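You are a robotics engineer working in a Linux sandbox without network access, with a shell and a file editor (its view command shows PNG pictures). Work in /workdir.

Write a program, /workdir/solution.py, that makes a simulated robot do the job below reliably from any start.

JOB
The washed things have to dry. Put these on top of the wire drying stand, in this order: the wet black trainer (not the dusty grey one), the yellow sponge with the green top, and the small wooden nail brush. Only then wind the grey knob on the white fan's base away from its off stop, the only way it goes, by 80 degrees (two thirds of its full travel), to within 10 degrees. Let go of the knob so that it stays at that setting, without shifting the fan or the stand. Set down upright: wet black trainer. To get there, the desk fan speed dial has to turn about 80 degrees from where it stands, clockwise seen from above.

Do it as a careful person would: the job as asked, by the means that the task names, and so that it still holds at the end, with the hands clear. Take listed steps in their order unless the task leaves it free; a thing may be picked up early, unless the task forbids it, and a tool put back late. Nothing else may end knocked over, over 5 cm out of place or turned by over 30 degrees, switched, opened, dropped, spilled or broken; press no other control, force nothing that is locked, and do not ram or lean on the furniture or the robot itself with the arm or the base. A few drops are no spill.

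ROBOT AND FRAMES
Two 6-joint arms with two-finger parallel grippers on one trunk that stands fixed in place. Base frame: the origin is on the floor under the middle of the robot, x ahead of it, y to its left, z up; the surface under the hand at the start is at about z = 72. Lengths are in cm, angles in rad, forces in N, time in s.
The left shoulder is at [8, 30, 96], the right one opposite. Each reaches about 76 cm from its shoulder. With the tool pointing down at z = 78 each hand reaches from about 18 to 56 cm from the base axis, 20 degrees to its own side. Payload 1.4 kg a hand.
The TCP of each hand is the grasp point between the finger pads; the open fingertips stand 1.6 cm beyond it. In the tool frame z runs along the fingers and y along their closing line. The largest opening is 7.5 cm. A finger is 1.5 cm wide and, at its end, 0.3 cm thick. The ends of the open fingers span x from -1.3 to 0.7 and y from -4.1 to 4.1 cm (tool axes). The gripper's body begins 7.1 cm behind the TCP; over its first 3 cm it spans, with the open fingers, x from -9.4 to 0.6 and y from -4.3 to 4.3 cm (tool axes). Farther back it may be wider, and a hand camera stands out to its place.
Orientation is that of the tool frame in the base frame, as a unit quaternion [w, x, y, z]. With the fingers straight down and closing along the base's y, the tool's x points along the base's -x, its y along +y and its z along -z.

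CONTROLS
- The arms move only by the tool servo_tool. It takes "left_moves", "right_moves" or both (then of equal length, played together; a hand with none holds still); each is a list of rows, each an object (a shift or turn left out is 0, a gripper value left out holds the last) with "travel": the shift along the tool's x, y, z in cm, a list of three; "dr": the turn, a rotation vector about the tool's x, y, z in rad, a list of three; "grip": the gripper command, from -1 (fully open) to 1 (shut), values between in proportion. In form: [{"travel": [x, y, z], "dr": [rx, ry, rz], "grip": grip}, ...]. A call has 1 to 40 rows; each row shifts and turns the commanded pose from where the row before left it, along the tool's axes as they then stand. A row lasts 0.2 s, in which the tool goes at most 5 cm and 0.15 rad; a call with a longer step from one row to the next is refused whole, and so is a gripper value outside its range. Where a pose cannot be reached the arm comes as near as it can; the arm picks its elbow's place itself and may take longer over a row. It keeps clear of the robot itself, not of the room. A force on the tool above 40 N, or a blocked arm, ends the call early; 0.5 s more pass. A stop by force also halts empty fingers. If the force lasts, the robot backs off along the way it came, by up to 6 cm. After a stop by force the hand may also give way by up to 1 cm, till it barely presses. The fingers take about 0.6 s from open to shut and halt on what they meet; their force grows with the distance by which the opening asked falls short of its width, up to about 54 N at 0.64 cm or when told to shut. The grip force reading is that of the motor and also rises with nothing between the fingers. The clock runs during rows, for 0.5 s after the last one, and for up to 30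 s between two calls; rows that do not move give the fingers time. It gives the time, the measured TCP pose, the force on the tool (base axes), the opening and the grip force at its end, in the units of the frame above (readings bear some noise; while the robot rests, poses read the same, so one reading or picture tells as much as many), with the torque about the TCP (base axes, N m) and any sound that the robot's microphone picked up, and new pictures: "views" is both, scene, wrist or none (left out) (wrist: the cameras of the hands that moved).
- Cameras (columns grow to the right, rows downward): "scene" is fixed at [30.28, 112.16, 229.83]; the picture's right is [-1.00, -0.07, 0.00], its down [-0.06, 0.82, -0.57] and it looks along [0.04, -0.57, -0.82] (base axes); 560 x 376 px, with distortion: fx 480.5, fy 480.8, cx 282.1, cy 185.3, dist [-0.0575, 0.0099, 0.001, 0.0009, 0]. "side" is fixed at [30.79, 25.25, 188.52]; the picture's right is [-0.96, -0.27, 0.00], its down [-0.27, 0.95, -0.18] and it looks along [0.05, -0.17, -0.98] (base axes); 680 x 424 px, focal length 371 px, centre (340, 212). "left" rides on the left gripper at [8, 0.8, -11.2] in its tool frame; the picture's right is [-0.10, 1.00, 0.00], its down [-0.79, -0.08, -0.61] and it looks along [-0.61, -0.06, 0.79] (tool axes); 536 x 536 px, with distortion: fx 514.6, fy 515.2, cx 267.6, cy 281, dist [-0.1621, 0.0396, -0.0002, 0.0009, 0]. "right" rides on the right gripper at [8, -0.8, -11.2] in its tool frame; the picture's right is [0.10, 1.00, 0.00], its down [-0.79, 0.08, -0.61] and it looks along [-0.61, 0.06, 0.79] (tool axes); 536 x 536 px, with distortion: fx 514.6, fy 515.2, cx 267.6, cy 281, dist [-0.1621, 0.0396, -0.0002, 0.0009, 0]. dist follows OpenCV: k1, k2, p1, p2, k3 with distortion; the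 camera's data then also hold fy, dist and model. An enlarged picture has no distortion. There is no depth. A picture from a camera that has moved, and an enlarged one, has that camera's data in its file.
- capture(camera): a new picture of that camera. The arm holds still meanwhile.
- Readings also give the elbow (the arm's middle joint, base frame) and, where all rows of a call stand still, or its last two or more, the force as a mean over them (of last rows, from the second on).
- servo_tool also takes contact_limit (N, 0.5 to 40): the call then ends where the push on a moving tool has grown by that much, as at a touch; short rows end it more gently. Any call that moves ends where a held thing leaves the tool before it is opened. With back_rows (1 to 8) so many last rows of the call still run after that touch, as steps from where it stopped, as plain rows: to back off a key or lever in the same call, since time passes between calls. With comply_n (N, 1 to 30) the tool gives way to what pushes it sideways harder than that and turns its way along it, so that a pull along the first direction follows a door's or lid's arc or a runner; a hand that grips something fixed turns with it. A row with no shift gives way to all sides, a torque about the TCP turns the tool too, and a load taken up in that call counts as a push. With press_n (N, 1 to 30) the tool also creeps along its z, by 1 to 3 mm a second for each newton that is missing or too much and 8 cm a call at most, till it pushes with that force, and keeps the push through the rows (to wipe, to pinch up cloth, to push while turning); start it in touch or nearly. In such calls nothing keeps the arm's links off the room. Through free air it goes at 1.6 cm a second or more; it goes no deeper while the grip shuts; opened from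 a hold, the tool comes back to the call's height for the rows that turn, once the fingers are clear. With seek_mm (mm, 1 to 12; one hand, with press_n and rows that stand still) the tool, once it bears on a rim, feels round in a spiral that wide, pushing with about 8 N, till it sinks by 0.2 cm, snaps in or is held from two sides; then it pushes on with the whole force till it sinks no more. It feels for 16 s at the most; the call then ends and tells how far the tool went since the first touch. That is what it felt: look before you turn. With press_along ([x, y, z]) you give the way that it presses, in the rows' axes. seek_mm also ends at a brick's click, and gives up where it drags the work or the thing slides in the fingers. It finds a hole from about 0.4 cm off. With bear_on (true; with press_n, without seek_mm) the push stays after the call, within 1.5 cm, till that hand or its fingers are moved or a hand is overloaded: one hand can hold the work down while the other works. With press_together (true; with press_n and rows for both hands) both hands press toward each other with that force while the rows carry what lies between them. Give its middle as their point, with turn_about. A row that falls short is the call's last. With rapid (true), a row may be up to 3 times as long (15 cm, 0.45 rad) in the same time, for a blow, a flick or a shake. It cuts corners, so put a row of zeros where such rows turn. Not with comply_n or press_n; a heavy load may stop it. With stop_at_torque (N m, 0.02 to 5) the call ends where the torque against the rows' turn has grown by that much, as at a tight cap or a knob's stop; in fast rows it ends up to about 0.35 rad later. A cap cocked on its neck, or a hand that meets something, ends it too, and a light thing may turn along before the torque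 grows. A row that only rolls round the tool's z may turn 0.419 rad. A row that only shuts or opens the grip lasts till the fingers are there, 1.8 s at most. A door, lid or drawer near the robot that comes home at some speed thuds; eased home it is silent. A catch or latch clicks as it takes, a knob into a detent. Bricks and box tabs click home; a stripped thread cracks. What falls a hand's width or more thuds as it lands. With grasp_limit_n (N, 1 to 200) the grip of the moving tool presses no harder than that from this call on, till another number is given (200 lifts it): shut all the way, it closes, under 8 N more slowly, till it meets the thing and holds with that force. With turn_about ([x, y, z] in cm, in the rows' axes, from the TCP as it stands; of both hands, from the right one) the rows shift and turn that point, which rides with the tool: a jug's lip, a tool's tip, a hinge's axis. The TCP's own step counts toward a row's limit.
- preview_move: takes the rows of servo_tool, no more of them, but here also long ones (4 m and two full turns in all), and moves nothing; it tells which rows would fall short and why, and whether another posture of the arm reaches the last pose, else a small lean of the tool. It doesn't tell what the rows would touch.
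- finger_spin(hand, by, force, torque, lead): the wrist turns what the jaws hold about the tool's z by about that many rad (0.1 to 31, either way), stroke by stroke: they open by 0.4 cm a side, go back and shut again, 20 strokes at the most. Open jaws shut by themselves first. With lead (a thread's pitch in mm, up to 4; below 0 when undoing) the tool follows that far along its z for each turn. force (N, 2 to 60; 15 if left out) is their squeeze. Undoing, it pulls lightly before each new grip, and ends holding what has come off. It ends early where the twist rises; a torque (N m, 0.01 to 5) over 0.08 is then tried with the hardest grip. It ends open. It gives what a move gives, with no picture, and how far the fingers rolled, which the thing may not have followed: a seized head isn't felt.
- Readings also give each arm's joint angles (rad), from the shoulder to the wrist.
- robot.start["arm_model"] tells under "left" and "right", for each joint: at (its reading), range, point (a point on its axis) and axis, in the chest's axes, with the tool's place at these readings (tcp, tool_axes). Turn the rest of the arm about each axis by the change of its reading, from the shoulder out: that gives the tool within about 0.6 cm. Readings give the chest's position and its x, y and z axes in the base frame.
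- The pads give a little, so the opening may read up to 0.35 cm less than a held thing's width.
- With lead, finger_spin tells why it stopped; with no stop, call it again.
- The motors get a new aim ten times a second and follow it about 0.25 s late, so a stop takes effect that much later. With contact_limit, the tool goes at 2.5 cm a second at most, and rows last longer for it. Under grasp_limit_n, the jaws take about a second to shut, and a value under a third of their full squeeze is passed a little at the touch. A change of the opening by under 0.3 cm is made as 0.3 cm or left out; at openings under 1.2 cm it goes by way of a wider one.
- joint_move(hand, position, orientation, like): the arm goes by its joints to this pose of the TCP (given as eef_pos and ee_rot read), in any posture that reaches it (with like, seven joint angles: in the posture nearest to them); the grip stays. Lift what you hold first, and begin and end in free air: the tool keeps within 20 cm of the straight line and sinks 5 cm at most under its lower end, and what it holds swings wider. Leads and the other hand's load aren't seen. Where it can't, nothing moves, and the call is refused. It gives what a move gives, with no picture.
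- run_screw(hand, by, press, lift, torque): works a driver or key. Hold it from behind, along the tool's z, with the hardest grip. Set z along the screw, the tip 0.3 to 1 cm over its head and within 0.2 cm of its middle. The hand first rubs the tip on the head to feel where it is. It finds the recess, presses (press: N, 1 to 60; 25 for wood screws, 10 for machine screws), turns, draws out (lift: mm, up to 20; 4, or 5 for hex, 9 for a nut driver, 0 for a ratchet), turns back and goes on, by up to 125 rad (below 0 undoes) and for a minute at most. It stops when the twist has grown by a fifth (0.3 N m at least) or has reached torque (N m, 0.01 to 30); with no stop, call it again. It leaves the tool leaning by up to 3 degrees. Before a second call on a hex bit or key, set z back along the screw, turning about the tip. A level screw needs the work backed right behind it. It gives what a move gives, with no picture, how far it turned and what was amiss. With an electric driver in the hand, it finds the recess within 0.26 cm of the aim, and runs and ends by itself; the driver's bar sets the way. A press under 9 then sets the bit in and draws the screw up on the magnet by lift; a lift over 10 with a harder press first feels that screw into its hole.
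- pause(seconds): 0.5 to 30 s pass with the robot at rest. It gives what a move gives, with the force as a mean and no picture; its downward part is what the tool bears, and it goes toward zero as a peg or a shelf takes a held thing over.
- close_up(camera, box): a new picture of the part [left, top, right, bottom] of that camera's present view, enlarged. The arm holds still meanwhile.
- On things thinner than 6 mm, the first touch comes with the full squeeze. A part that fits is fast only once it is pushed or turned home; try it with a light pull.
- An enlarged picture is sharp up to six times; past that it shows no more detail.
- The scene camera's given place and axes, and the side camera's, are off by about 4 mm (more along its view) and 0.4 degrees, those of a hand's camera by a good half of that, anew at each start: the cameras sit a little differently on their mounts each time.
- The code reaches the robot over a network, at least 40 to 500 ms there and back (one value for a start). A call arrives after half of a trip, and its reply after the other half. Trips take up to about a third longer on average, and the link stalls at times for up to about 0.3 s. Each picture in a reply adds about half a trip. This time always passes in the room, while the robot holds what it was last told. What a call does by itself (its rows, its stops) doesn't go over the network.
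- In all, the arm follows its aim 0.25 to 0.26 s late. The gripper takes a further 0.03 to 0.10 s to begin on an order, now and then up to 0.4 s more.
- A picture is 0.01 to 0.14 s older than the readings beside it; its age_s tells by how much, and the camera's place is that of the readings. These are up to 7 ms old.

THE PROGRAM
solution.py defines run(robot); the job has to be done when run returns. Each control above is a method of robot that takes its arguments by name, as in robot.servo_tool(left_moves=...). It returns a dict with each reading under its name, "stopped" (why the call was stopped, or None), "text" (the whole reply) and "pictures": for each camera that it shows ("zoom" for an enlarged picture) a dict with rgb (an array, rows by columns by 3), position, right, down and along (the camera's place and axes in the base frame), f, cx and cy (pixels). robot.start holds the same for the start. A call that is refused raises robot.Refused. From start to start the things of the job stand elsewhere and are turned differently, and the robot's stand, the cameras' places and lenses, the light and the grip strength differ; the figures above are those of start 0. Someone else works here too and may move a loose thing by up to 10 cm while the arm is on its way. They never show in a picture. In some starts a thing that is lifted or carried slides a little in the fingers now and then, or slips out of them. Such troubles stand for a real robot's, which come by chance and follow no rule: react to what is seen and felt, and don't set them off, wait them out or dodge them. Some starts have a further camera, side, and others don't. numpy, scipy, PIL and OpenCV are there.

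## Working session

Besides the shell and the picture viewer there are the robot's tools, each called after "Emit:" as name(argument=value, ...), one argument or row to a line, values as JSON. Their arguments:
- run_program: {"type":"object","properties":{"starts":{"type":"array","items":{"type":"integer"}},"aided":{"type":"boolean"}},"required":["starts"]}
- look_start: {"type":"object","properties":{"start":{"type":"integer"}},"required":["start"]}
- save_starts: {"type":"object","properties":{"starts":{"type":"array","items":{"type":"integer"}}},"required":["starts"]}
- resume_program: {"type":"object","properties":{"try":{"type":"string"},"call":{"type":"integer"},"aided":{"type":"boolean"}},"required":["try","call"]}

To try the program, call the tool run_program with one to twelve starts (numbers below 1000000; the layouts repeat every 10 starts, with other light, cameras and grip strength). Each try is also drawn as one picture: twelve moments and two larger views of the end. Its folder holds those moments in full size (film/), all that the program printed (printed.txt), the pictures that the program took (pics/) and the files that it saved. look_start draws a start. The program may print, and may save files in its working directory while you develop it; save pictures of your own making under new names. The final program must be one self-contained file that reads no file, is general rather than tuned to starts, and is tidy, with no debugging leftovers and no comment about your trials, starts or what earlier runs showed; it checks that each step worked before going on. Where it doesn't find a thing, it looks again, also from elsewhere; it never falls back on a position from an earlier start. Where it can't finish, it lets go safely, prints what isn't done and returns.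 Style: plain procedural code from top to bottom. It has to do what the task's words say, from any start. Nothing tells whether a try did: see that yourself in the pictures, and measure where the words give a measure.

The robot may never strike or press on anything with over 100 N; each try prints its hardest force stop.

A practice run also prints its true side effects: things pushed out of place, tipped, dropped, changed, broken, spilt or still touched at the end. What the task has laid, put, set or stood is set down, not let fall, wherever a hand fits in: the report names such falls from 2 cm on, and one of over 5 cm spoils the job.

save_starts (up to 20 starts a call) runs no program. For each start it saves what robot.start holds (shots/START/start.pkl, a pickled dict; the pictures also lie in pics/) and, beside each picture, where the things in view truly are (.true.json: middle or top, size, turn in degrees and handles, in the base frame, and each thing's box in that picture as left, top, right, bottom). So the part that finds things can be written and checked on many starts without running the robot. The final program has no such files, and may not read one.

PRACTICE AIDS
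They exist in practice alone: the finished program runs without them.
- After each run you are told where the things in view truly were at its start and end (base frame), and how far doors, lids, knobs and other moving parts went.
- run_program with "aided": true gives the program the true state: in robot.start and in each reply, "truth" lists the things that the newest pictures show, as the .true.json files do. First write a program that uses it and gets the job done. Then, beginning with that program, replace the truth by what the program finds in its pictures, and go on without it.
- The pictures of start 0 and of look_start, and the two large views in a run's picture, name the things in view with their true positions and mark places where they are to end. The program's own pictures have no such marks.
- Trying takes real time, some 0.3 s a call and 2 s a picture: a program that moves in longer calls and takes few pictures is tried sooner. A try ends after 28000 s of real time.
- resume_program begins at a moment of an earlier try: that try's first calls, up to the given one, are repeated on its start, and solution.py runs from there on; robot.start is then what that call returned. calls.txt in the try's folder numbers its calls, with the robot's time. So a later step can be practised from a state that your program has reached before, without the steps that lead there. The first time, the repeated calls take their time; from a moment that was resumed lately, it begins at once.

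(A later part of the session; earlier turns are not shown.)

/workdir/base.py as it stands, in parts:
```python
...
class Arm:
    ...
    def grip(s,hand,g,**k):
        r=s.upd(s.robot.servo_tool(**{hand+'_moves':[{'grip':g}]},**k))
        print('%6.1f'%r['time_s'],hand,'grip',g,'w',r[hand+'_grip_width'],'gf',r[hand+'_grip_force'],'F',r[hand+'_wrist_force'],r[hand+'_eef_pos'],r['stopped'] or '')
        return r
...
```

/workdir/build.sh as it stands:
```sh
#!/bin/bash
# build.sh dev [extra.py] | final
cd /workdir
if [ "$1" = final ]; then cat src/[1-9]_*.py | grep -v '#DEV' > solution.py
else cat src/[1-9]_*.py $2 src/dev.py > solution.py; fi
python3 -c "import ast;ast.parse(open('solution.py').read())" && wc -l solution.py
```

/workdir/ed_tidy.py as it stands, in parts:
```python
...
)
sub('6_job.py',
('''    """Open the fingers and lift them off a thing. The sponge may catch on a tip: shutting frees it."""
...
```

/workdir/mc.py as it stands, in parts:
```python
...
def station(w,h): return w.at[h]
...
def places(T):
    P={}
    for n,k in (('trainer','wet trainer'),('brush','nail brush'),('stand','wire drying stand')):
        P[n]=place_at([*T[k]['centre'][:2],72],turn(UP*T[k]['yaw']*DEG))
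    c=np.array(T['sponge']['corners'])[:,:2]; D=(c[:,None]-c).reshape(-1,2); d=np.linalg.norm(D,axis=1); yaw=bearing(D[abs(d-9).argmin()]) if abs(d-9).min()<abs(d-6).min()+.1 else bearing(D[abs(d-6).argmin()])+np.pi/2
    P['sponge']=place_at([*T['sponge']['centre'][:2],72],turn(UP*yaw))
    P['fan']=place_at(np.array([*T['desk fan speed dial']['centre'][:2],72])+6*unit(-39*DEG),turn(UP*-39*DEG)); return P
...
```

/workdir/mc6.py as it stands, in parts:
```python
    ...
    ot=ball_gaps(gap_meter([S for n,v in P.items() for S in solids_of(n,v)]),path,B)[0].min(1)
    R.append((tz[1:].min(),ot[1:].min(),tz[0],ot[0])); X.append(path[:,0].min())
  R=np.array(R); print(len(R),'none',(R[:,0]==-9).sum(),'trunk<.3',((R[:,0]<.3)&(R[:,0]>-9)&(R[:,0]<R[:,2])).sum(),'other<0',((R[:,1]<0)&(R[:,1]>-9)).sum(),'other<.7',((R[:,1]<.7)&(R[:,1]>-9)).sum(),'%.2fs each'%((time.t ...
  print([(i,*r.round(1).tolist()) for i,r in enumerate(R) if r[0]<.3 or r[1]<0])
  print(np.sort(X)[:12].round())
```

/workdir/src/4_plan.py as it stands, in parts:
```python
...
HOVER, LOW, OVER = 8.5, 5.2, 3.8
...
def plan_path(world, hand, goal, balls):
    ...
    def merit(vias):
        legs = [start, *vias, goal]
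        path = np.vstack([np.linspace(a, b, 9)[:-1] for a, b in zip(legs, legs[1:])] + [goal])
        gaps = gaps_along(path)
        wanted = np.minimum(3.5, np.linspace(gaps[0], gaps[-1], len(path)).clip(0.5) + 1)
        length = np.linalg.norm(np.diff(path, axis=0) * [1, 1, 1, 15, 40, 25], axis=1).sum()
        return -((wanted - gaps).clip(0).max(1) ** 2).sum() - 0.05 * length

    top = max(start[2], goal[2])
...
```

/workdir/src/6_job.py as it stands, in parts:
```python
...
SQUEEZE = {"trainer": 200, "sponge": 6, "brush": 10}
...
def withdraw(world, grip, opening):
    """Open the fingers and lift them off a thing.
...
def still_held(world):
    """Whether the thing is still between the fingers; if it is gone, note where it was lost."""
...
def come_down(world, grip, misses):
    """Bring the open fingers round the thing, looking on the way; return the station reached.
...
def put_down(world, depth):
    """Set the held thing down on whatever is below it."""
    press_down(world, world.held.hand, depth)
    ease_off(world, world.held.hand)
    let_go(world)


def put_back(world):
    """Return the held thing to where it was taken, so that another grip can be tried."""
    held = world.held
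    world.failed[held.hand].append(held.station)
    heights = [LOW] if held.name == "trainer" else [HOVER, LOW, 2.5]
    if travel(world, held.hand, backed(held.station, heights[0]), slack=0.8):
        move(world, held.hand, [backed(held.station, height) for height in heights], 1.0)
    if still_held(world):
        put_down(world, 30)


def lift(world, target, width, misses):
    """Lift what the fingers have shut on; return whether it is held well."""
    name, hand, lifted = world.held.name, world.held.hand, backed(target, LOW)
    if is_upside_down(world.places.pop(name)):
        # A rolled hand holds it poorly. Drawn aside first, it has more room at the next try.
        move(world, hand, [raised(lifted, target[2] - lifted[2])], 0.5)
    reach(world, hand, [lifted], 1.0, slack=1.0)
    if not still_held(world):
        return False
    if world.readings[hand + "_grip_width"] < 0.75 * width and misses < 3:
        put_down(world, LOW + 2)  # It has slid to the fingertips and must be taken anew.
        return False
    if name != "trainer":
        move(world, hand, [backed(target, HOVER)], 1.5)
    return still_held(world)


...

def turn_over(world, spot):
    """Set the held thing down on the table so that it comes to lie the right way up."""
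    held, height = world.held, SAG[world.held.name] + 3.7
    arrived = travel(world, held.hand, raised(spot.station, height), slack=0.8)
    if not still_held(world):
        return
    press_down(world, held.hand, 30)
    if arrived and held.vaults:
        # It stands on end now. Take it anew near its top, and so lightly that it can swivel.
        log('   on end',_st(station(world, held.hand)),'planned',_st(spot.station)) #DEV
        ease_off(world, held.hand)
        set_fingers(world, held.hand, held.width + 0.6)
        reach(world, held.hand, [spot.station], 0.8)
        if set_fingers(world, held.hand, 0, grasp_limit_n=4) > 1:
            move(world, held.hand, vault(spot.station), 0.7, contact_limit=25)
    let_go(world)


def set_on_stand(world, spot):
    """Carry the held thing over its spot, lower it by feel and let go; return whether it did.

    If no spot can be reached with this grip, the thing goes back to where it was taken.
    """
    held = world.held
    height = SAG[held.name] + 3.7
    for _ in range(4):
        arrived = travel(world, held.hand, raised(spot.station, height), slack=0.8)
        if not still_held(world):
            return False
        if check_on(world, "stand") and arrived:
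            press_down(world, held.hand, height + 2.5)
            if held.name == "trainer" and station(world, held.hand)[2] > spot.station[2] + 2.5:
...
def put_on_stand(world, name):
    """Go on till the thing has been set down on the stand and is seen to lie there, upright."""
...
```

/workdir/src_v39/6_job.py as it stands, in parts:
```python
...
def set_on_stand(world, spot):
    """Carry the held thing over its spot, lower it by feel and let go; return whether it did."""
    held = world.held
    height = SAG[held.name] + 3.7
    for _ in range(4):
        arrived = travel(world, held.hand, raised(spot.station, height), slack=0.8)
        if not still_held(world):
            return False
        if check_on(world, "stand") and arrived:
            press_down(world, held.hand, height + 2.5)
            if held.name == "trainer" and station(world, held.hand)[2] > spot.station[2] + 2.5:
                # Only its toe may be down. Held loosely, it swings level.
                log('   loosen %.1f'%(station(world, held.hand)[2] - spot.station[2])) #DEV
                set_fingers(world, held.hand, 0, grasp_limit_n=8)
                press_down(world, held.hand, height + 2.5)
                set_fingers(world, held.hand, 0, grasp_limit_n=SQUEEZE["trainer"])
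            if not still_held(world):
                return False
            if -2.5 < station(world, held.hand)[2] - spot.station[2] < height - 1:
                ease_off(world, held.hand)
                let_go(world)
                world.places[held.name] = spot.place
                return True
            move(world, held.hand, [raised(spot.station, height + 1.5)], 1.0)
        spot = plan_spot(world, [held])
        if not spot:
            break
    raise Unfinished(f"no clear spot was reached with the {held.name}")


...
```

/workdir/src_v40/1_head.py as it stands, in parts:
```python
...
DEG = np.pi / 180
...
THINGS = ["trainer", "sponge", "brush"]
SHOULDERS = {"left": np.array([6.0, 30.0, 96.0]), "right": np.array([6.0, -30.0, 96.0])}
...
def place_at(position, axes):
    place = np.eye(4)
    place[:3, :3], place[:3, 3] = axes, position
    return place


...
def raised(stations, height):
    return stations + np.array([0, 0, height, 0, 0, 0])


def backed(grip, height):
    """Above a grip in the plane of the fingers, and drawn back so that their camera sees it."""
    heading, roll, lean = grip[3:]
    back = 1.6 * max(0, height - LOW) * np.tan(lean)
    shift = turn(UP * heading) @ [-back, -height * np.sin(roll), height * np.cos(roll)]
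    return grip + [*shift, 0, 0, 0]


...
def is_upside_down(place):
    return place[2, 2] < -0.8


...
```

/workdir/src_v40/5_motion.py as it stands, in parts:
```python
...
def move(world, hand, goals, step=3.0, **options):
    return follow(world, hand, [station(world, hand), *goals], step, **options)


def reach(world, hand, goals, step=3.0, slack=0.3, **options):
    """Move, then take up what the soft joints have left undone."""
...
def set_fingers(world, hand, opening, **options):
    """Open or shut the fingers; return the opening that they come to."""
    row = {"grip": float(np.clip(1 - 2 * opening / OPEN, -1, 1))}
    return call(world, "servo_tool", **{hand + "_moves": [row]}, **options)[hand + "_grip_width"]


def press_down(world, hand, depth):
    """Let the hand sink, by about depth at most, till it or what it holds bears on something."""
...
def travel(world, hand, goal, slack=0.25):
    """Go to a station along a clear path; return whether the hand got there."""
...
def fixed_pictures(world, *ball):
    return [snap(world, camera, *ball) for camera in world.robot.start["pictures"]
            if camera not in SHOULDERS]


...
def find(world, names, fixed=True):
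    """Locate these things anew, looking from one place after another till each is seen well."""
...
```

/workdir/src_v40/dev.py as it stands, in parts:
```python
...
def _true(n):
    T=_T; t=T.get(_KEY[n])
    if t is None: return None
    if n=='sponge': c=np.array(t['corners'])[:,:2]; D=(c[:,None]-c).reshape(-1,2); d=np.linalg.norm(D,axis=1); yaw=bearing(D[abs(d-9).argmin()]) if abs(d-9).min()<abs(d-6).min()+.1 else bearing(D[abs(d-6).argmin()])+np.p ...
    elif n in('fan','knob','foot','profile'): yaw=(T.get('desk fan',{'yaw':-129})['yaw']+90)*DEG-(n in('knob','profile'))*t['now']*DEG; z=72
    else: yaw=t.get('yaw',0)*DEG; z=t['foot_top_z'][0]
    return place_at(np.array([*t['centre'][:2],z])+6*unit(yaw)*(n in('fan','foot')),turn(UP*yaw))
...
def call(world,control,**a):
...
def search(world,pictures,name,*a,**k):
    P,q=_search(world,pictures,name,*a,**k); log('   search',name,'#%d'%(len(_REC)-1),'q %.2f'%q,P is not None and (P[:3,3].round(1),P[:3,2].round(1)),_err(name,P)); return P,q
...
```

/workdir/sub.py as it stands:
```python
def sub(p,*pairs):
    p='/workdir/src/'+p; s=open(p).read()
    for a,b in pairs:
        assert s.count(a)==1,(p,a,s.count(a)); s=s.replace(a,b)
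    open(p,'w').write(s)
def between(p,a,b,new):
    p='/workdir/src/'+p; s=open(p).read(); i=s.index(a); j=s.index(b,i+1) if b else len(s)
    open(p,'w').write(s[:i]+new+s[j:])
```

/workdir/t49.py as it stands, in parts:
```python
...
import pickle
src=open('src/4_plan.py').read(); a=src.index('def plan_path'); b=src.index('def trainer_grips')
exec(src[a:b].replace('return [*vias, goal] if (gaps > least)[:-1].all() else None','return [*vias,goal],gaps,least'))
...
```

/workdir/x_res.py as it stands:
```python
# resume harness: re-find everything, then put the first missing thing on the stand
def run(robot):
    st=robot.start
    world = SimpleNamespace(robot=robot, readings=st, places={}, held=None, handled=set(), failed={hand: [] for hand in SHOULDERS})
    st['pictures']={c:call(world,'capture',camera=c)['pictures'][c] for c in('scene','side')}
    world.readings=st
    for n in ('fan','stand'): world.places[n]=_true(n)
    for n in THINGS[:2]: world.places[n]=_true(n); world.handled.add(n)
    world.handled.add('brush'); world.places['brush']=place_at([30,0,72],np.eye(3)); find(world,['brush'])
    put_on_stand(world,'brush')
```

```bash
cd /workdir && export OMP_NUM_THREADS=1 OPENBLAS_NUM_THREADS=1; python3 - <<'E'
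from sub import *
between('6_job.py','def lift(','def turn_over(','''def shut_on(world, grip):
    """Shut the fingers; return their opening if it is what this grip should give, or else 0."""
    width = set_fingers(world, grip.hand, 0, grasp_limit_n=min(20, SQUEEZE[grip.name]))
    if width > 0.3:
        world.handled.add(grip.name)
    if SQUEEZE[grip.name] > 20:
        width = set_fingers(world, grip.hand, 0, grasp_limit_n=SQUEEZE[grip.name])
    return width if 0.55 * grip.width < width < grip.width + 0.9 else 0


def pick_up(world, grip, misses):
    """Take the thing and lift it a little; return whether it is held."""
    name, hand = grip.name, grip.hand
    target = come_down(world, grip, misses)
    width = 0 if target is None else shut_on(world, grip)
    if width:
        world.held, lifted = grip, backed(target, LOW)
        if is_upside_down(world.places.pop(name)) and abs(grip.station[4]) > 10 * DEG:
            # A rolled hand may lose it. Drawn aside first, it then has more room for the next try.
            move(world, hand, [raised(lifted, target[2] - lifted[2])], 0.5)
        reach(world, hand, [lifted], 1.0, slack=1.0)
    if not width or not still_held(world):
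        world.failed[hand].append(grip.station)
        withdraw(world, grip, max(grip.opening, world.readings[hand + "_grip_width"]))
        return False
    if world.readings[hand + "_grip_width"] < 0.75 * width and misses < 3:
        put_down(world, LOW + 2)  # It has slid to the fingertips and must be taken anew.
        return False
    if name != "trainer":
        move(world, hand, [backed(target, HOVER)], 1.5)  # The way in is known to be clear.
    return still_held(world)


''')
sub('6_job.py',
('''    world.failed[held.hand].append(held.station)
    travel(world, held.hand, backed(held.station, LOW), slack=0.8)
    if still_held(world):
        put_down(world, 30)
    return False
''','''    put_back(world)
    return False
'''),
('''    """Carry the held thing over its spot, lower it by feel and let go; return whether it did.

    If no spot can be reached with this grip, the thing goes back to where it was taken.
    """
''','''    """Carry the held thing over its spot, lower it by feel and let go; return whether it did."""
'''),
('''    if not still_held(world):
        return
    press_down(world, held.hand, 30)
    if arrived and held.vaults:
''','''    if not still_held(world):
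        return
    if not arrived:
        put_back(world)
        return
    press_down(world, held.hand, 30)
    if held.vaults:
'''))
E
./build.sh dev x_res.py; awk '$2>352 && $2<362' runs/082_start258/calls.txt;  awk '$2>152 && $2<165' runs/082_start258/calls.txt
```

```text
1630 solution.py
180 352.8 s servo_tool
181 356.5 s servo_tool
182 356.8 s capture
183 357.1 s capture
78 155.2 s servo_tool
79 156.2 s servo_tool
80 160.1 s servo_tool
81 160.3 s capture
82 160.7 s capture
```

Emit:
resume_program(
  try="082_start258",
  call=80,
  aided=true,
)

```text
start 258: the program ran to its end; ended at 162 s after 4 calls; force stops 0; side effects: nail brush tipped; nail brush was dropped, not set down; nail brush was let fall 12 cm into its place; picture: runs/085_start258/film.png
truly, at the start (base frame, cm): wet trainer middle [36.9, 36.9, 77.5], turned 47.0 degrees; wire drying stand top [49.9, 3.6, 84.8], turned 176.0 degrees; sponge middle [30.0, -29.0, 73.6]; nail brush middle [24.9, 5.3, 73.7], turned 91.0 degrees; desk fan speed dial middle [56.3, -28.2, 76.7], turned to 0.0 degrees (shut 0.0, open 120.0); wire drying stand middle [49.9, 3.6, 78.4], turned 176.0 degrees; desk fan vanes middle [58.5, -30.0, 98.5], turned to -0.6 degrees (shut 0.0, open 180.0); desk fan middle [61.7, -32.6, 91.9], turned -129.0 degrees
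truly, at the end (base frame, cm): wet trainer middle [50.6, 9.4, 90.3], turned -15.0 degrees; wire drying stand top [49.9, 3.6, 84.8], turned 177.0 degrees; sponge middle [45.5, -2.2, 86.4]; nail brush middle [33.2, 9.7, 74.1], turned 47.0 degrees; desk fan speed dial middle [56.3, -28.2, 76.7], turned to 0.0 degrees (shut 0.0, open 120.0); desk fan vanes middle [58.5, -30.0, 98.5], turned to -0.6 degrees (shut 0.0, open 180.0); desk fan middle [61.7, -32.6, 91.9], turned -129.0 degrees
truly, parts that move: desk fan speed dial turns from 0 (shut) to 120 (open) degrees: 0 at the start, 0 to 0 on the way, 0 at the end; desk fan vanes turns from 0 (shut) to 180 (open) degrees: -0.6 at the start, -0.6 to -0.6 on the way, -0.6 at the end
^^^^^^^^^^^^^^^^^^^^^^^^^
                          away * min(0.65, picture["cx"] / picture["f"]), 440))
                          ^^^^^^^^^^^^^^^^^^^^^^^^^^^^^^^^^^^^^^^^^^^^^^^^^^^^
  File "solution.py", line 458, in make_view
    grades = grade_colours(world, view, view.rgb)
  File "solution.py", line 407, in grade_colours
    wiry = things_mask(world, view, world.places.keys() & {"stand"})
  File "solution.py", line 369, in things_mask
    if (world.places[name][:3, 3] - view.position) @ view.axes[2] > 5:
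        ~~~~~~~~~~~~~~~~~~^^^^^^^
TypeError: 'NoneType' object is not subscriptable
```

Emit:
resume_program(
  try="082_start258",
  call=181,
  aided=true,
)

```text
start 258: the program ran to its end; ended at 358 s after 4 calls; force stops 0; side effects: nail brush tipped; nail brush was dropped, not set down; nail brush was let fall 5 cm into its place; picture: runs/086_start258/film.png
truly, at the start (base frame, cm): wet trainer middle [36.9, 36.9, 77.5], turned 47.0 degrees; wire drying stand top [49.9, 3.6, 84.8], turned 176.0 degrees; sponge middle [30.0, -29.0, 73.6]; nail brush middle [24.9, 5.3, 73.7], turned 91.0 degrees; desk fan speed dial middle [56.3, -28.2, 76.7], turned to 0.0 degrees (shut 0.0, open 120.0); wire drying stand middle [49.9, 3.6, 78.4], turned 176.0 degrees; desk fan vanes middle [58.5, -30.0, 98.5], turned to -0.6 degrees (shut 0.0, open 180.0); desk fan middle [61.7, -32.6, 91.9], turned -129.0 degrees
truly, at the end (base frame, cm): wet trainer middle [50.9, 9.3, 90.3], turned -15.0 degrees; wire drying stand top [50.2, 3.5, 84.8], turned 177.0 degrees; sponge middle [45.7, -2.2, 86.4]; nail brush middle [29.7, 13.2, 73.8], turned 88.0 degrees; desk fan speed dial middle [56.3, -28.2, 76.7], turned to 0.0 degrees (shut 0.0, open 120.0); desk fan vanes middle [58.5, -30.0, 98.5], turned to -0.6 degrees (shut 0.0, open 180.0); desk fan middle [61.7, -32.6, 91.9], turned -129.0 degrees
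truly, parts that move: desk fan speed dial turns from 0 (shut) to 120 (open) degrees: 0 at the start, 0 to 0 on the way, 0 at the end; desk fan vanes turns from 0 (shut) to 180 (open) degrees: -0.6 at the start, -0.6 to -0.6 on the way, -0.6 at the end
^^^^^^^^^^^^^^^^^^^^^^^^^
                          away * min(0.65, picture["cx"] / picture["f"]), 440))
                          ^^^^^^^^^^^^^^^^^^^^^^^^^^^^^^^^^^^^^^^^^^^^^^^^^^^^
  File "solution.py", line 458, in make_view
    grades = grade_colours(world, view, view.rgb)
  File "solution.py", line 407, in grade_colours
    wiry = things_mask(world, view, world.places.keys() & {"stand"})
  File "solution.py", line 369, in things_mask
    if (world.places[name][:3, 3] - view.position) @ view.axes[2] > 5:
        ~~~~~~~~~~~~~~~~~~^^^^^^^
TypeError: 'NoneType' object is not subscriptable
```

```bash
cd /workdir && cat > x_res.py <<'E'
# resume harness: re-find everything, then put the brush on the stand
def run(robot):
    st=robot.start
    world = SimpleNamespace(robot=robot, readings=st, places={}, held=None, handled=set(), failed={hand: [] for hand in SHOULDERS})
    st['pictures']={c:call(world,'capture',camera=c)['pictures'][c] for c in('scene','side')}
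    world.readings=st
    world.handled|=set(THINGS)
    for n in ('fan','stand',*THINGS[:2]):
        P=_true(n); world.places[n]=P if P is not None else search(world,fixed_pictures(world),n)[0]; print(n,world.places[n][:3,3].round(1),P is None)
    world.places['brush']=place_at([30,0,72],np.eye(3)); find(world,['brush'])
    put_on_stand(world,'brush')
E
./build.sh dev x_res.py; grep -n "_true\b\|def _true" src/dev.py | head -3; sed -n '/^def _true/,/^def /p' src/dev.py | head -20
```

```text
1631 solution.py
8:def _true(n):
16:    Q=_true(n)
def _true(n):
    T=_T; t=T.get(_KEY[n])
    if t is None: return None
    if n=='sponge': c=np.array(t['corners'])[:,:2]; D=(c[:,None]-c).reshape(-1,2); d=np.linalg.norm(D,axis=1); yaw=bearing(D[abs(d-9).argmin()]) if abs(d-9).min()<abs(d-6).min()+.1 else bearing(D[abs(d-6).argmin()])+np.pi/2; z=t['centre'][2]-1.6
    elif n in('fan','knob','foot','profile'): yaw=(T.get('desk fan',{'yaw':-129})['yaw']+90)*DEG-(n in('knob','profile'))*t['now']*DEG; z=72
    else: yaw=t.get('yaw',0)*DEG; z=t['foot_top_z'][0]
    return place_at(np.array([*t['centre'][:2],z])+6*unit(yaw)*(n in('fan','foot')),turn(UP*yaw))
def _err(n,P):
```

Emit:
resume_program(
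  try="082_start258",
  call=80,
  aided=true,
)

```text
start 258: the program ran to its end; ended at 162 s after 4 calls; force stops 0; side effects: nail brush tipped; nail brush was dropped, not set down; nail brush was let fall 12 cm into its place; picture: runs/087_start258/film.png
truly, at the start (base frame, cm): wet trainer middle [36.9, 36.9, 77.5], turned 47.0 degrees; wire drying stand top [49.9, 3.6, 84.8], turned 176.0 degrees; sponge middle [30.0, -29.0, 73.6]; nail brush middle [24.9, 5.3, 73.7], turned 91.0 degrees; desk fan speed dial middle [56.3, -28.2, 76.7], turned to 0.0 degrees (shut 0.0, open 120.0); wire drying stand middle [49.9, 3.6, 78.4], turned 176.0 degrees; desk fan vanes middle [58.5, -30.0, 98.5], turned to -0.6 degrees (shut 0.0, open 180.0); desk fan middle [61.7, -32.6, 91.9], turned -129.0 degrees
truly, at the end (base frame, cm): wet trainer middle [50.6, 9.4, 90.3], turned -15.0 degrees; wire drying stand top [49.9, 3.6, 84.8], turned 177.0 degrees; sponge middle [45.5, -2.2, 86.4]; nail brush middle [33.2, 9.7, 74.1], turned 47.0 degrees; desk fan speed dial middle [56.3, -28.2, 76.7], turned to 0.0 degrees (shut 0.0, open 120.0); desk fan vanes middle [58.5, -30.0, 98.5], turned to -0.6 degrees (shut 0.0, open 180.0); desk fan middle [61.7, -32.6, 91.9], turned -129.0 degrees
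truly, parts that move: desk fan speed dial turns from 0 (shut) to 120 (open) degrees: 0 at the start, 0 to 0 on the way, 0 at the end; desk fan vanes turns from 0 (shut) to 180 (open) degrees: -0.6 at the start, -0.6 to -0.6 on the way, -0.6 at the end
fan [ 61. -32.  72.] False
1),'q %.2f'%q,P is not None and (P[:3,3].round(1),P[:3,2].round(1)),_err(name,P)); return P,q
        ~~~~~~~^^^^^^^^^^^^^^^^^^^^^^^^^^^^
  File "solution.py", line 592, in search
    for point in hunches(world, view, name, support + KEY_HEIGHTS[name], 4):
                 ~~~~~~~^^^^^^^^^^^^^^^^^^^^^^^^^^^^^^^^^^^^^^^^^^^^^^^^^^^
  File "solution.py", line 546, in hunches
    taken = things_mask(world, view, world.handled - {name})
  File "solution.py", line 369, in things_mask
    if (world.places[name][:3, 3] - view.position) @ view.axes[2] > 5:
        ~~~~~~~~~~~~^^^^^^
KeyError: 'brush'
```

```bash
cd /workdir && python3 - <<'E'
s=open('x_res.py').read()
s=s.replace("    world.handled|=set(THINGS)\n","").replace("    world.places['brush']=","    world.handled|=set(THINGS)\n    world.places['brush']=")
open('x_res.py','w').write(s)
E
./build.sh dev x_res.py; grep -n "handled" src/3_vision.py
```

```text
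1631 solution.py
275:    taken = things_mask(world, view, world.handled - {name})
289:    """Fit a thing that rests on about this point; once handled, it may also have fallen over.
295:    rolls = RESTING_ROLLS[name] if name in world.handled else [0]
312:    """Look for a thing in these pictures, on the table and, once handled, on the stand."""
320:        if support == TABLE_Z or name in world.handled:
```

Emit:
resume_program(
  try="082_start258",
  call=80,
  aided=true,
)

```text
start 258: the program ran to its end; ended at 283 s after 68 calls; force stops 0; side effects: nail brush tipped; nail brush is still touched; nail brush was dropped, not set down; picture: runs/088_start258/film.png
truly, at the start (base frame, cm): wet trainer middle [36.9, 36.9, 77.5], turned 47.0 degrees; wire drying stand top [49.9, 3.6, 84.8], turned 176.0 degrees; sponge middle [30.0, -29.0, 73.6]; nail brush middle [24.9, 5.3, 73.7], turned 91.0 degrees; desk fan speed dial middle [56.3, -28.2, 76.7], turned to 0.0 degrees (shut 0.0, open 120.0); wire drying stand middle [49.9, 3.6, 78.4], turned 176.0 degrees; desk fan vanes middle [58.5, -30.0, 98.5], turned to -0.6 degrees (shut 0.0, open 180.0); desk fan middle [61.7, -32.6, 91.9], turned -129.0 degrees
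truly, at the end (base frame, cm): wet trainer middle [50.6, 9.4, 90.3], turned -15.0 degrees; wire drying stand top [49.9, 3.6, 84.8], turned 177.0 degrees; sponge middle [45.5, -2.2, 86.4]; nail brush middle [12.7, -1.7, 15.8], turned 95.0 degrees; desk fan speed dial middle [56.3, -28.2, 76.7], turned to 0.0 degrees (shut 0.0, open 120.0); desk fan vanes middle [58.5, -30.0, 98.5], turned to -0.6 degrees (shut 0.0, open 180.0); desk fan middle [61.7, -32.6, 91.9], turned -129.0 degrees; wire drying stand middle [49.9, 3.6, 78.4], turned 177.0 degrees
truly, parts that move: desk fan speed dial turns from 0 (shut) to 120 (open) degrees: 0 at the start, 0 to 0 on the way, 0 at the end; desk fan vanes turns from 0 (shut) to 180 (open) degrees: -0.6 at the start, -0.6 to -0.6 on the way, -0.6 at the end
fan [ 61. -32.  72.] False
stand [50.2  3.3 72. ] True
trainer [50.6  9.4 84.8] False
sponge [45.5 -2.2 84.8] False
Traceback (most recent call last):
  File "solution.py", line 1626, in run
    try: _run(robot)
         ~~~~^^^^^^^
  File "solution.py", line 1559, in run
    put_on_stand(world,'brush')
    ~~~~~~~~~~~~^^^^^^^^^^^^^^^
  File "solution.py", line 1396, in put_on_stand
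    find(world, [name])
    ~~~~^^^^^^^^^^^^^^^
  File "solution.py", line 1100, in find
    raise Unfinished(f"the {name} was not found")
<run_path>.Unfinished: the brush was not found
```

```bash
cd /workdir && f=runs/088_start258/log.txt; sed -n '/== plan/,$p' $f | head -48 | cut -c1-200
```

```text
== plan brush RIGHTING ('left', '32.2 8.7 75.3 44.9 -15.0 35.0', '-8.5', '->', '49.0 30.0 75.0 0.0 -60.0 35.0', '7.2')
 195.9 l n1 grip -1.00 21.2 33.3 100.0 9.2 0.5 14.7 w 7.49 F [1 0 3]  
   path 21.4 33.0 100.0 9.9 0.5 14.8 > 25.2 25.2 98.1 25.0 -7.2 18.3 > 28.0 7.6 83.5 44.9 -15.0 35.0
 199.4 l n12  28.0 7.8 83.6 45.3 -14.9 34.5 w 7.49 F [-2  6  1]  
   fit brush #12 q 0.91 up [ 41. -40.] moved 1.2 err [-2.   1.5  2.9 -0.6] tilt 79
 201.5 l n4  30.0 8.9 81.8 46.5 -16.0 34.9 w 7.49 F [-1 -1  3]  
 202.6 l n2  30.5 10.0 81.0 46.3 -15.0 35.4 w 7.49 F [-1  0  2]  
   fit brush #13 q 0.90 up [ 41. -40.] moved 0.1 err [-2.   1.5  2.9 -1.1] tilt 79
 204.2 l n1 grip -0.57 30.5 10.0 80.9 46.3 -15.0 35.4 w 5.88 F [-1 -1  2]  
 205.6 l n8  29.4 10.1 81.3 46.4 -13.7 35.8 w 5.88 F [ 0  4 -2]  
   aside 0.61
 207.7 l n7  30.6 8.9 80.3 45.7 -16.4 34.7 w 5.88 F [-1  0  2]  
   aside -0.80
 209.1 l n8  29.5 9.6 81.0 45.9 -14.5 35.1 w 5.88 F [ 2 -1 -3]  
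   aside 0.30
 211.3 l n5  30.1 8.6 77.9 45.8 -15.0 35.0 w 5.88 F [-1  1  2]  
 213.0 l n3  31.3 8.8 76.0 45.6 -15.2 34.9 w 5.88 F [-1 -1  2]  
   target 31.3 9.0 75.9 45.9 -15.0 35.0
      truth nail brush [33.1, 9.8, 74.1] 46.0 79 
 215.5 l n1 grip 1.00 31.3 8.8 75.9 45.7 -15.4 34.7 w 3.38 F [-1  1  2]  
      truth nail brush [31.8, 11.2, 78.4] 47.0 81 
 217.4 l n6  30.0 10.1 80.3 46.0 -13.8 34.8 w 3.38 F [ 2 -1 -2]  
      truth nail brush [31.1, 11.1, 79.5] 48.0 80 
 218.6 l n4  29.4 10.0 81.4 46.4 -14.1 35.9 w 3.38 F [ 3  0 -4]  
   path 18.3 17.2 99.1 38.4 -14.1 35.9 > 38.2 31.1 89.3 -7.2 -60.0 35.0 > 49.0 30.0 79.7 0.0 -60.0 35.0
      truth nail brush [12.7, -1.7, 15.8] 95.0 90 
 222.6 l n35  19.3 16.3 97.2 39.0 -14.1 34.7 w 1.3 F [ 2 -1  0] STOP stopped in row 11 (left hand): the held thing left the tool; the commanded  
 223.5 l n1 grip 1.00 19.4 16.3 97.2 39.2 -14.1 34.8 w 0.0 F [ 0  0 -1]  
   path 20.3 24.8 98.6 24.2 -7.1 24.6 > 21.0 33.0 100.0 10.1 0.0 15.0 > 21.0 33.0 100.0 10.0 0.0 15.0
 226.1 l n7  20.9 33.0 99.9 9.9 0.2 15.0 w 0.0 F [-1 -3 -3]  
   search brush #15 q -0.06 (array([ 9.8, 34. , 75.3]), array([ 0., -0., -1.])) err [-2.9 35.7 61.3 -6.8] tilt 90
 231.9 l n1 grip -1.00 20.9 33.0 99.9 9.8 -0.0 15.0 w 7.46 F [ 0  0 -1]  
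   path 20.8 32.2 99.7 6.7 -0.0 13.2 > 19.9 28.7 98.7 -6.7 -0.0 5.3 > 17.8 19.6 96.2 -41.4 0.0 -15.0
 234.8 l n10  17.9 19.6 96.3 -41.4 -0.1 -15.0 w 7.46 F [-2  3 -2]  
   search brush #16 q 0.00 False 
 236.4 l n1 grip -1.00 17.9 19.6 96.2 -41.3 -0.3 -15.0 w 7.46 F [-1  2  0]  
   path 20.3 18.9 98.9 -37.9 -0.1 -3.0 > 20.6 18.8 99.2 -37.7 0.0 -1.6 > 20.9 18.7 99.5 -37.2 0.0 0.0
 238.3 l n4  20.5 18.6 99.2 -37.8 0.0 -1.3 w 7.46 F [-1  0 -2]  
   search brush #17 q -0.06 (array([36. , 10.1, 86.6]), array([ 0.9, -0.4,  0. ])) err [ 23.3  11.8  72.6 -28.1] tilt 90
 240.2 l n1 grip -1.00 20.6 18.6 99.2 -37.8 0.0 -1.3 w 7.46 F [-1  0 -2]  
   path 20.4 20.7 98.8 -30.7 0.0 -0.6 > 20.2 24.8 97.8 -16.5 0.0 1.0 > 18.4 31.5 99.5 6.8 0.0 0.0
 243.0 l n9  18.5 31.6 99.3 7.1 -0.6 0.7 w 7.46 F [ 2 -2 -1]  
   search brush #18 q 0.00 False 
 245.0 r n1 grip -1.00 21.1 -33.1 100.0 -10.2 -0.3 15.3 w 7.49 F [ 0 -1  0]  
   path 21.1 -32.4 100.0 -8.0 -0.3 14.5 > 21.0 -25.1 99.7 15.9 -0.1 6.9 > 20.9 -18.7 99.5 37.2 0.0 0.0
 247.8 r n9  20.9 -18.9 99.5 36.7 0.3 -0.0 w 7.49 F [-3 -2 -3]  
   search brush #19 q 0.00 False 
   path 20.9 -25.0 99.7 16.6 0.1 6.4 > 21.0 -32.1 100.0 -7.2 0.0 14.1 > 21.0 -33.0 100.0 -10.0 0.0 15.0
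```

```bash
cd /workdir && export OMP_NUM_THREADS=1 OPENBLAS_NUM_THREADS=1; python3 - <<'E'
from sub import *
sub('4_plan.py',
('''        return -((wanted - gaps).clip(0).max(1) ** 2).sum() - 0.05 * length
''','''        # A load that slips out near the table's edge would fall to the floor.
        by_edge = (29 - path[:, 0]).clip(0) * bool(world.held)
        return -((wanted - gaps).clip(0).max(1) ** 2 + 0.03 * by_edge ** 2).sum() - 0.05 * length
'''))
E
sed -i 's/X.append(path\[:,0\].min())/X.append((min(path[:,0].min(),29)-min(s[0],29),path[:,0].min(),path[:,2].max()))/; s/print(np.sort(X)\[:12\].round())/X=np.array(X); print(np.sort(X[:,0])[:12].round(),np.sort(X[:,1])[:12].round(),np.percentile(X[:,2],[50,90,100]).round())/' mc6.py; python3 mc6.py ev; cp src/4_plan.py v/4_new.py; cp src_v40/4_plan.py src/; python3 mc6.py ev; cp v/4_new.py src/4_plan.py
```

```text
118 none 0 trunk<.3 0 other<0 2 other<.7 6 0.46s each
[(2, 9.6, -0.1, 9.5, -0.0), (7, 5.9, -0.0, 5.6, -0.1), (14, 0.3, 2.1, 0.1, 2.5), (55, -0.2, 5.9, -0.2, 6.2), (74, -0.2, 1.3, -0.4, 1.3), (80, -0.3, 1.5, -0.4, 1.4), (86, -0.3, 2.8, -0.4, 3.2)]
[-3. -3. -2. -2. -2. -2. -2. -1. -1. -1. -1. -1.] [26. 26. 27. 27. 27. 27. 27. 27. 27. 28. 28. 28.] [ 90. 101. 113.]
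118 none 0 trunk<.3 0 other<0 1 other<.7 5 0.51s each
[(2, 9.6, -0.1, 9.5, -0.0), (14, 0.3, 2.1, 0.1, 2.5), (55, -0.2, 5.9, -0.2, 6.2), (74, -0.2, 1.4, -0.4, 1.3), (80, -0.2, 1.6, -0.4, 1.4), (86, -0.4, 2.9, -0.4, 3.2)]
[-13. -13. -11.  -8.  -7.  -7.  -7.  -7.  -6.  -5.  -5.  -5.] [16. 16. 18. 20. 21. 22. 22. 22. 22. 24. 24. 24.] [ 92. 101. 113.]
```

```bash
cd /workdir && ./build.sh dev x_res.py
```

```text
1633 solution.py
```

Emit:
resume_program(
  try="082_start258",
  call=80,
  aided=true,
)

```text
start 258: the program ran to its end; ended at 322 s after 89 calls; force stops 0; side effects: none; picture: runs/089_start258/film.png
truly, at the start (base frame, cm): wet trainer middle [36.9, 36.9, 77.5], turned 47.0 degrees; wire drying stand top [49.9, 3.6, 84.8], turned 176.0 degrees; sponge middle [30.0, -29.0, 73.6]; nail brush middle [24.9, 5.3, 73.7], turned 91.0 degrees; desk fan speed dial middle [56.3, -28.2, 76.7], turned to 0.0 degrees (shut 0.0, open 120.0); wire drying stand middle [49.9, 3.6, 78.4], turned 176.0 degrees; desk fan vanes middle [58.5, -30.0, 98.5], turned to -0.6 degrees (shut 0.0, open 180.0); desk fan middle [61.7, -32.6, 91.9], turned -129.0 degrees
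truly, at the end (base frame, cm): wet trainer middle [50.6, 9.4, 90.3], turned -15.0 degrees; wire drying stand top [49.9, 3.6, 84.8], turned 177.0 degrees; sponge middle [45.5, -2.2, 86.4]; nail brush middle [56.8, -3.3, 86.5], turned -32.0 degrees; desk fan speed dial middle [56.3, -28.2, 76.7], turned to 0.0 degrees (shut 0.0, open 120.0); desk fan vanes middle [58.5, -30.0, 98.5], turned to -0.6 degrees (shut 0.0, open 180.0); desk fan middle [61.7, -32.6, 91.9], turned -129.0 degrees
truly, parts that move: desk fan speed dial turns from 0 (shut) to 120 (open) degrees: 0 at the start, 0 to 0 on the way, 0 at the end; desk fan vanes turns from 0 (shut) to 180 (open) degrees: -0.6 at the start, -0.6 to -0.6 on the way, -0.6 at the end
fan [ 61. -32.  72.] False
stand [50.2  3.3 72. ] True
trainer [50.6  9.4 84.8] False
sponge [45.5 -2.2 84.8] False
```

Emit:
resume_program(
  try="082_start258",
  call=181,
  aided=true,
)

```text
start 258: the program ran to its end; ended at 588 s after 118 calls; force stops 0; side effects: none; picture: runs/090_start258/film.png
truly, at the start (base frame, cm): wet trainer middle [36.9, 36.9, 77.5], turned 47.0 degrees; wire drying stand top [49.9, 3.6, 84.8], turned 176.0 degrees; sponge middle [30.0, -29.0, 73.6]; nail brush middle [24.9, 5.3, 73.7], turned 91.0 degrees; desk fan speed dial middle [56.3, -28.2, 76.7], turned to 0.0 degrees (shut 0.0, open 120.0); wire drying stand middle [49.9, 3.6, 78.4], turned 176.0 degrees; desk fan vanes middle [58.5, -30.0, 98.5], turned to -0.6 degrees (shut 0.0, open 180.0); desk fan middle [61.7, -32.6, 91.9], turned -129.0 degrees
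truly, at the end (base frame, cm): wet trainer middle [50.9, 9.3, 90.3], turned -15.0 degrees; wire drying stand top [50.2, 3.5, 84.8], turned 177.0 degrees; sponge middle [45.7, -2.2, 86.4]; nail brush middle [57.2, -3.8, 86.5], turned 147.0 degrees; desk fan speed dial middle [56.3, -28.2, 76.7], turned to 0.0 degrees (shut 0.0, open 120.0); desk fan vanes middle [58.5, -30.0, 98.5], turned to -0.6 degrees (shut 0.0, open 180.0); desk fan middle [61.7, -32.6, 91.9], turned -129.0 degrees
truly, parts that move: desk fan speed dial turns from 0 (shut) to 120 (open) degrees: 0 at the start, 0 to 0 on the way, 0 at the end; desk fan vanes turns from 0 (shut) to 180 (open) degrees: -0.6 at the start, -0.6 to -0.6 on the way, -0.6 at the end
fan [ 61. -32.  72.] False
stand [50.3  3.2 72. ] True
trainer [50.9  9.3 84.8] False
sponge [45.7 -2.2 84.8] False
```

```bash
cd /workdir && awk '$2>437 && $2<452' runs/082_start258/calls.txt; grep "== plan" runs/089_start258/log.txt runs/090_start258/log.txt | cut -c1-200
```

```text
221 437.2 s servo_tool
222 438.1 s servo_tool
223 439.5 s servo_tool
224 441.4 s servo_tool
225 442.4 s servo_tool
226 444.5 s servo_tool
227 449.4 s servo_tool
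228 449.6 s capture
229 450.0 s capture
runs/089_start258/log.txt:== plan brush RIGHTING ('left', '32.2 8.7 75.3 45.6 -15.0 35.0', '-8.5', '->', '49.0 30.0 75.0 0.0 -60.0 35.0', '7.2')
runs/089_start258/log.txt:== plan brush ('left', '52.0 27.2 74.3 3.1 0.0 42.0', '2.9', '->', '57.2 -3.2 87.1 -31.1 0.0 42.0', '12.2')
runs/090_start258/log.txt:== plan brush RIGHTING ('left', '29.8 12.8 75.3 -92.2 15.0 35.0', '0.5', '->', '59.0 45.0 75.0 -20.0 60.0 35.0', '14.0')
runs/090_start258/log.txt:== plan brush ('left', '58.6 45.4 74.3 -13.7 0.0 42.0', '0.9', '->', '55.8 -6.2 87.1 8.8 0.0 56.0', '8.1')
runs/090_start258/log.txt:== plan brush ('left', '57.8 44.4 74.3 -13.5 0.0 42.0', '2.9', '->', '57.5 -3.3 87.1 -31.2 0.0 42.0', '12.1')
```

Emit:
resume_program(
  try="082_start258",
  call=227,
  aided=true,
)

```text
start 258: the program ran to its end; ended at 1090 s after 307 calls; force stops 0; side effects: nail brush tipped; picture: runs/091_start258/film.png
truly, at the start (base frame, cm): wet trainer middle [36.9, 36.9, 77.5], turned 47.0 degrees; wire drying stand top [49.9, 3.6, 84.8], turned 176.0 degrees; sponge middle [30.0, -29.0, 73.6]; nail brush middle [24.9, 5.3, 73.7], turned 91.0 degrees; desk fan speed dial middle [56.3, -28.2, 76.7], turned to 0.0 degrees (shut 0.0, open 120.0); wire drying stand middle [49.9, 3.6, 78.4], turned 176.0 degrees; desk fan vanes middle [58.5, -30.0, 98.5], turned to -0.6 degrees (shut 0.0, open 180.0); desk fan middle [61.7, -32.6, 91.9], turned -129.0 degrees
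truly, at the end (base frame, cm): wet trainer middle [53.2, 6.3, 90.3], turned -10.0 degrees; wire drying stand top [53.5, 0.4, 84.8], turned -178.0 degrees; sponge middle [49.6, -5.6, 86.4]; nail brush middle [38.0, 16.8, 73.8], turned 104.0 degrees; desk fan speed dial middle [56.3, -28.2, 76.7], turned to 0.0 degrees (shut 0.0, open 120.0); desk fan vanes middle [58.5, -30.0, 98.5], turned to -0.6 degrees (shut 0.0, open 180.0); desk fan middle [61.7, -32.6, 91.9], turned -129.0 degrees
truly, parts that move: desk fan speed dial turns from 0 (shut) to 120 (open) degrees: 0 at the start, 0 to 0 on the way, 0 at the end; desk fan vanes turns from 0 (shut) to 180 (open) degrees: -0.6 at the start, -0.6 to -0.6 on the way, -0.6 at the end
fan [ 61. -32.  72.] False
stand [50.9  3.  72. ] True
trainer [51.2  9.1 84.8] False
sponge [46.1 -2.4 84.8] False
Traceback (most recent call last):
  File "solution.py", line 1628, in run
    try: _run(robot)
         ~~~~^^^^^^^
  File "solution.py", line 1561, in run
    put_on_stand(world,'brush')
    ~~~~~~~~~~~~^^^^^^^^^^^^^^^
  File "solution.py", line 1412, in put_on_stand
    raise Unfinished(f"the {name} could not be taken, or did not stay on the stand")
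<run_path>.Unfinished: the brush could not be taken, or did not stay on the stand
```

```bash
cd /workdir && f=runs/091_start258/log.txt; grep -n "== plan\|truth nail\|truth wire\|FELL\|NONE" $f | cut -c1-150 | head -70; sed -n '/== plan/,$p' $f | head -32 | cut -c1-170
```

```text
19:== plan brush RIGHTING ('left', '32.5 11.2 75.9 -83.1 28.0 35.0', '-2.0', '->', '59.0 45.0 75.1 -20.0 60.0 35.0', '11.1')
33:      truth nail brush [34.1, 12.0, 73.7] 86.0 77 
34:      truth wire drying stand [50.6, 3.4, 78.4] 176.0 0 
57:== plan brush RIGHTING ('left', '32.7 10.2 75.9 -97.7 28.0 21.0', '-2.4', '->', '59.0 45.0 75.1 -40.0 60.0 21.0', '9.7')
72:      truth nail brush [35.2, 11.8, 73.7] 86.0 77 
73:      truth wire drying stand [51.7, 3.2, 78.4] 176.0 0 
81:   FELL SHORT time_s: 566.7
105:== plan brush RIGHTING ('left', '33.6 9.6 75.9 -95.3 28.0 35.0', '-6.8', '->', '59.0 45.0 75.1 -20.0 60.0 35.0', '6.2')
122:      truth nail brush [36.8, 11.5, 74.0] 86.0 101 
123:      truth wire drying stand [52.6, 3.0, 78.4] 176.0 0 
125:      truth nail brush [36.3, 11.5, 73.8] 86.0 90 
132:   FELL SHORT time_s: 627.0
153:   FELL SHORT time_s: 645.2
162:== plan brush RIGHTING ('left', '34.8 13.6 75.9 -92.0 28.0 21.0', '-9.0', '->', '59.0 45.0 75.1 -40.0 60.0 21.0', '3.1')
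177:      truth nail brush [36.9, 11.5, 73.8] 85.0 87 
178:      truth wire drying stand [52.9, 2.9, 78.4] 175.0 0 
186:   FELL SHORT time_s: 674.6
210:== plan brush RIGHTING None
253:== plan brush RIGHTING ('left', '35.7 16.0 75.9 -108.0 28.0 35.0', '-12.9', '->', '54.0 45.0 75.1 -20.0 60.0 35.0', '-0.4')
268:      truth nail brush [36.6, 10.6, 73.7] 85.0 77 
269:      truth wire drying stand [53.0, 2.9, 78.4] 175.0 0 
292:== plan brush RIGHTING ('right', '34.6 5.7 75.9 79.9 -28.0 28.0', '-10.9', '->', '49.0 -20.0 75.1 100.0 -60.0 28.0', '-4.9')
307:      truth nail brush [37.2, 10.8, 73.7] 85.0 77 
308:      truth wire drying stand [53.6, 2.9, 78.4] 175.0 0 
328:== plan brush RIGHTING ('left', '35.3 15.0 75.9 -95.1 28.0 49.0', '-13.8', '->', '54.0 45.0 75.1 0.0 60.0 49.0', '-1.2')
378:== plan brush RIGHTING ('left', '35.6 16.3 75.3 -76.4 -15.0 49.0', '-13.0', '->', '54.0 45.0 74.6 0.0 60.0 49.0', '1.3')
385:      truth wire drying stand [53.9, 2.1, 78.4] 177.0 0 
389:      truth wire drying stand [54.2, 1.2, 78.4] 179.0 0 
394:      truth wire drying stand [54.1, 1.1, 78.4] 179.0 0 
399:      truth nail brush [37.1, 10.8, 73.7] 86.0 77 
400:      truth wire drying stand [54.1, 1.0, 78.4] 179.0 0 
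406:      truth nail brush [36.3, 10.6, 73.8] 85.0 90 
407:      truth wire drying stand [53.4, 0.8, 78.4] -179.0 0 
410:      truth nail brush [34.9, 11.6, 75.5] 95.0 99 
412:      truth nail brush [36.4, 11.5, 76.7] 96.0 97 
415:      truth nail brush [36.7, 17.8, 79.8] 95.0 98 
418:   path NONE to 54.0 45.0 79.3 0.0 60.0 49.0
419:      truth nail brush [36.7, 17.8, 79.9] 95.0 98 
421:   path NONE to 36.4 22.7 83.5 -76.4 -15.0 49.0
423:      truth nail brush [37.7, 17.6, 75.5] 98.0 96 
427:      truth nail brush [37.9, 17.5, 75.1] 99.0 96 
428:      truth wire drying stand [53.4, 0.7, 78.4] -178.0 0 
432:      truth nail brush [38.1, 17.1, 74.5] 102.0 95 
433:      truth wire drying stand [53.5, 0.5, 78.4] -178.0 0 
437:      truth nail brush [38.1, 16.9, 73.9] 103.0 95 
440:      truth nail brush [38.1, 16.8, 73.9] 102.0 95 
442:      truth nail brush [38.2, 16.8, 73.9] 102.0 95 
443:      truth wire drying stand [53.5, 0.4, 78.4] -178.0 0 
446:      truth nail brush [38.1, 16.9, 74.0] 102.0 95 
448:      truth nail brush [38.1, 16.9, 74.3] 103.0 95 
450:      truth nail brush [38.0, 16.8, 73.8] 104.0 90 
== plan brush RIGHTING ('left', '32.5 11.2 75.9 -83.1 28.0 35.0', '-2.0', '->', '59.0 45.0 75.1 -20.0 60.0 35.0', '11.1')
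 479.7 l n1 grip -1.00 21.2 33.0 100.0 9.6 0.6 15.7 w 7.49 F [ 2 -1  2]  
   path 25.4 29.1 100.4 -10.7 8.9 18.5 > 30.7 24.4 101.3 -35.2 19.8 22.5 > 28.1 14.4 83.4 -83.1 28.0 35.0
 484.0 l n16  27.6 14.3 83.7 -82.8 27.2 35.5 w 7.49 F [0 0 3]  
   fit brush #12 q 0.94 up [56. 10.] moved 2.1 err [-1.8 -0.8 -0.2  3.7] tilt 90
 486.3 l n5  28.8 11.6 80.4 -81.4 27.6 34.2 w 7.49 F [-1  3  3]  
 487.4 l n2  29.6 10.6 80.6 -80.4 28.1 34.9 w 7.49 F [0 1 4]  
   fit brush #13 q 0.93 up [57.  9.] moved 0.5 err [-1.4 -1.1 -0.2  3.5] tilt 90
 489.8 l n1 grip -0.57 29.8 10.5 80.7 -80.1 28.3 35.3 w 5.9 F [-1  2  2]  
 491.9 l n7  30.3 10.6 79.2 -80.1 27.8 34.9 w 5.9 F [-3  1  3]  
   aside -0.22
 494.2 l n5  32.2 10.9 76.0 -80.1 27.6 34.8 w 5.9 F [-3  1  4]  
   target 32.3 10.8 75.9 -80.5 28.0 35.0
      truth wet trainer [51.3, 9.1, 90.3] -15.0 0 
      truth nail brush [34.1, 12.0, 73.7] 86.0 77 
      truth wire drying stand [50.6, 3.4, 78.4] 176.0 0 
 498.7 l n1 grip 1.00 32.3 10.7 76.0 -80.2 27.9 35.3 w 0.0 F [0 0 0]  
 500.1 l n1 grip -0.57 32.4 10.6 76.1 -80.1 28.0 35.5 w 5.95 F [0 0 2]  
 502.0 l n6  30.6 10.2 79.8 -80.2 28.2 35.7 w 5.95 F [ 2  0 -1]  
 502.9 l n1 grip -0.57 30.6 10.2 79.8 -80.4 28.3 35.7 w 5.95 F [ 2  0 -2]  
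 505.5 l n9  27.8 13.4 83.8 -79.6 28.1 35.6 w 5.95 F [ 1 -2  0]  
   path 28.5 23.1 98.4 -36.0 19.7 23.6 > 24.2 28.8 99.3 -9.4 8.4 18.6 > 21.0 33.0 100.0 10.0 0.0 15.0
 509.8 l n16  20.9 33.2 99.9 10.3 0.8 14.4 w 5.95 F [ 1 -2 -1]  
   search brush #15 q 0.29 (array([40.7, 10.7, 88.1]), array([-0., -0., -1.])) err [ 6.6 -1.3 16.5 87.5] tilt 77
 515.8 l n1 grip -1.00 20.9 33.2 100.0 10.0 0.5 14.3 w 7.49 F [-1 -2 -3]  
   path 20.9 32.9 99.9 9.0 0.5 14.0 > 21.6 26.5 99.7 -10.5 0.2 7.9 > 22.4 18.2 99.4 -35.7 0.0 0.0
 518.5 l n8  22.2 18.2 99.3 -35.0 0.3 0.3 w 7.49 F [-2  3 -3]  
   search brush #16 q 0.91 (array([30.7, 13.5, 73.8]), array([ 1. , -0.1,  0. ])) err [-3.4  1.5  2.2  0.5] tilt 77
   path 21.5 27.2 99.7 -7.6 0.2 9.3 > 21.1 32.3 100.0 7.9 0.0 14.3 > 21.0 33.0 100.0 10.0 0.0 15.0
 522.9 l n9  21.4 32.8 100.2 9.9 0.2 14.6 w 7.49 F [ 2 -2  1]  
   fit brush #18 q 0.00 up [57. -1.] moved 4.2 err [-1.1 -2.   2.2  2.8] tilt 77
 524.9 r n1 grip -1.00 21.1 -32.7 100.0 -9.4 -0.0 15.0 w 7.49 F [-1  0  0]  
```

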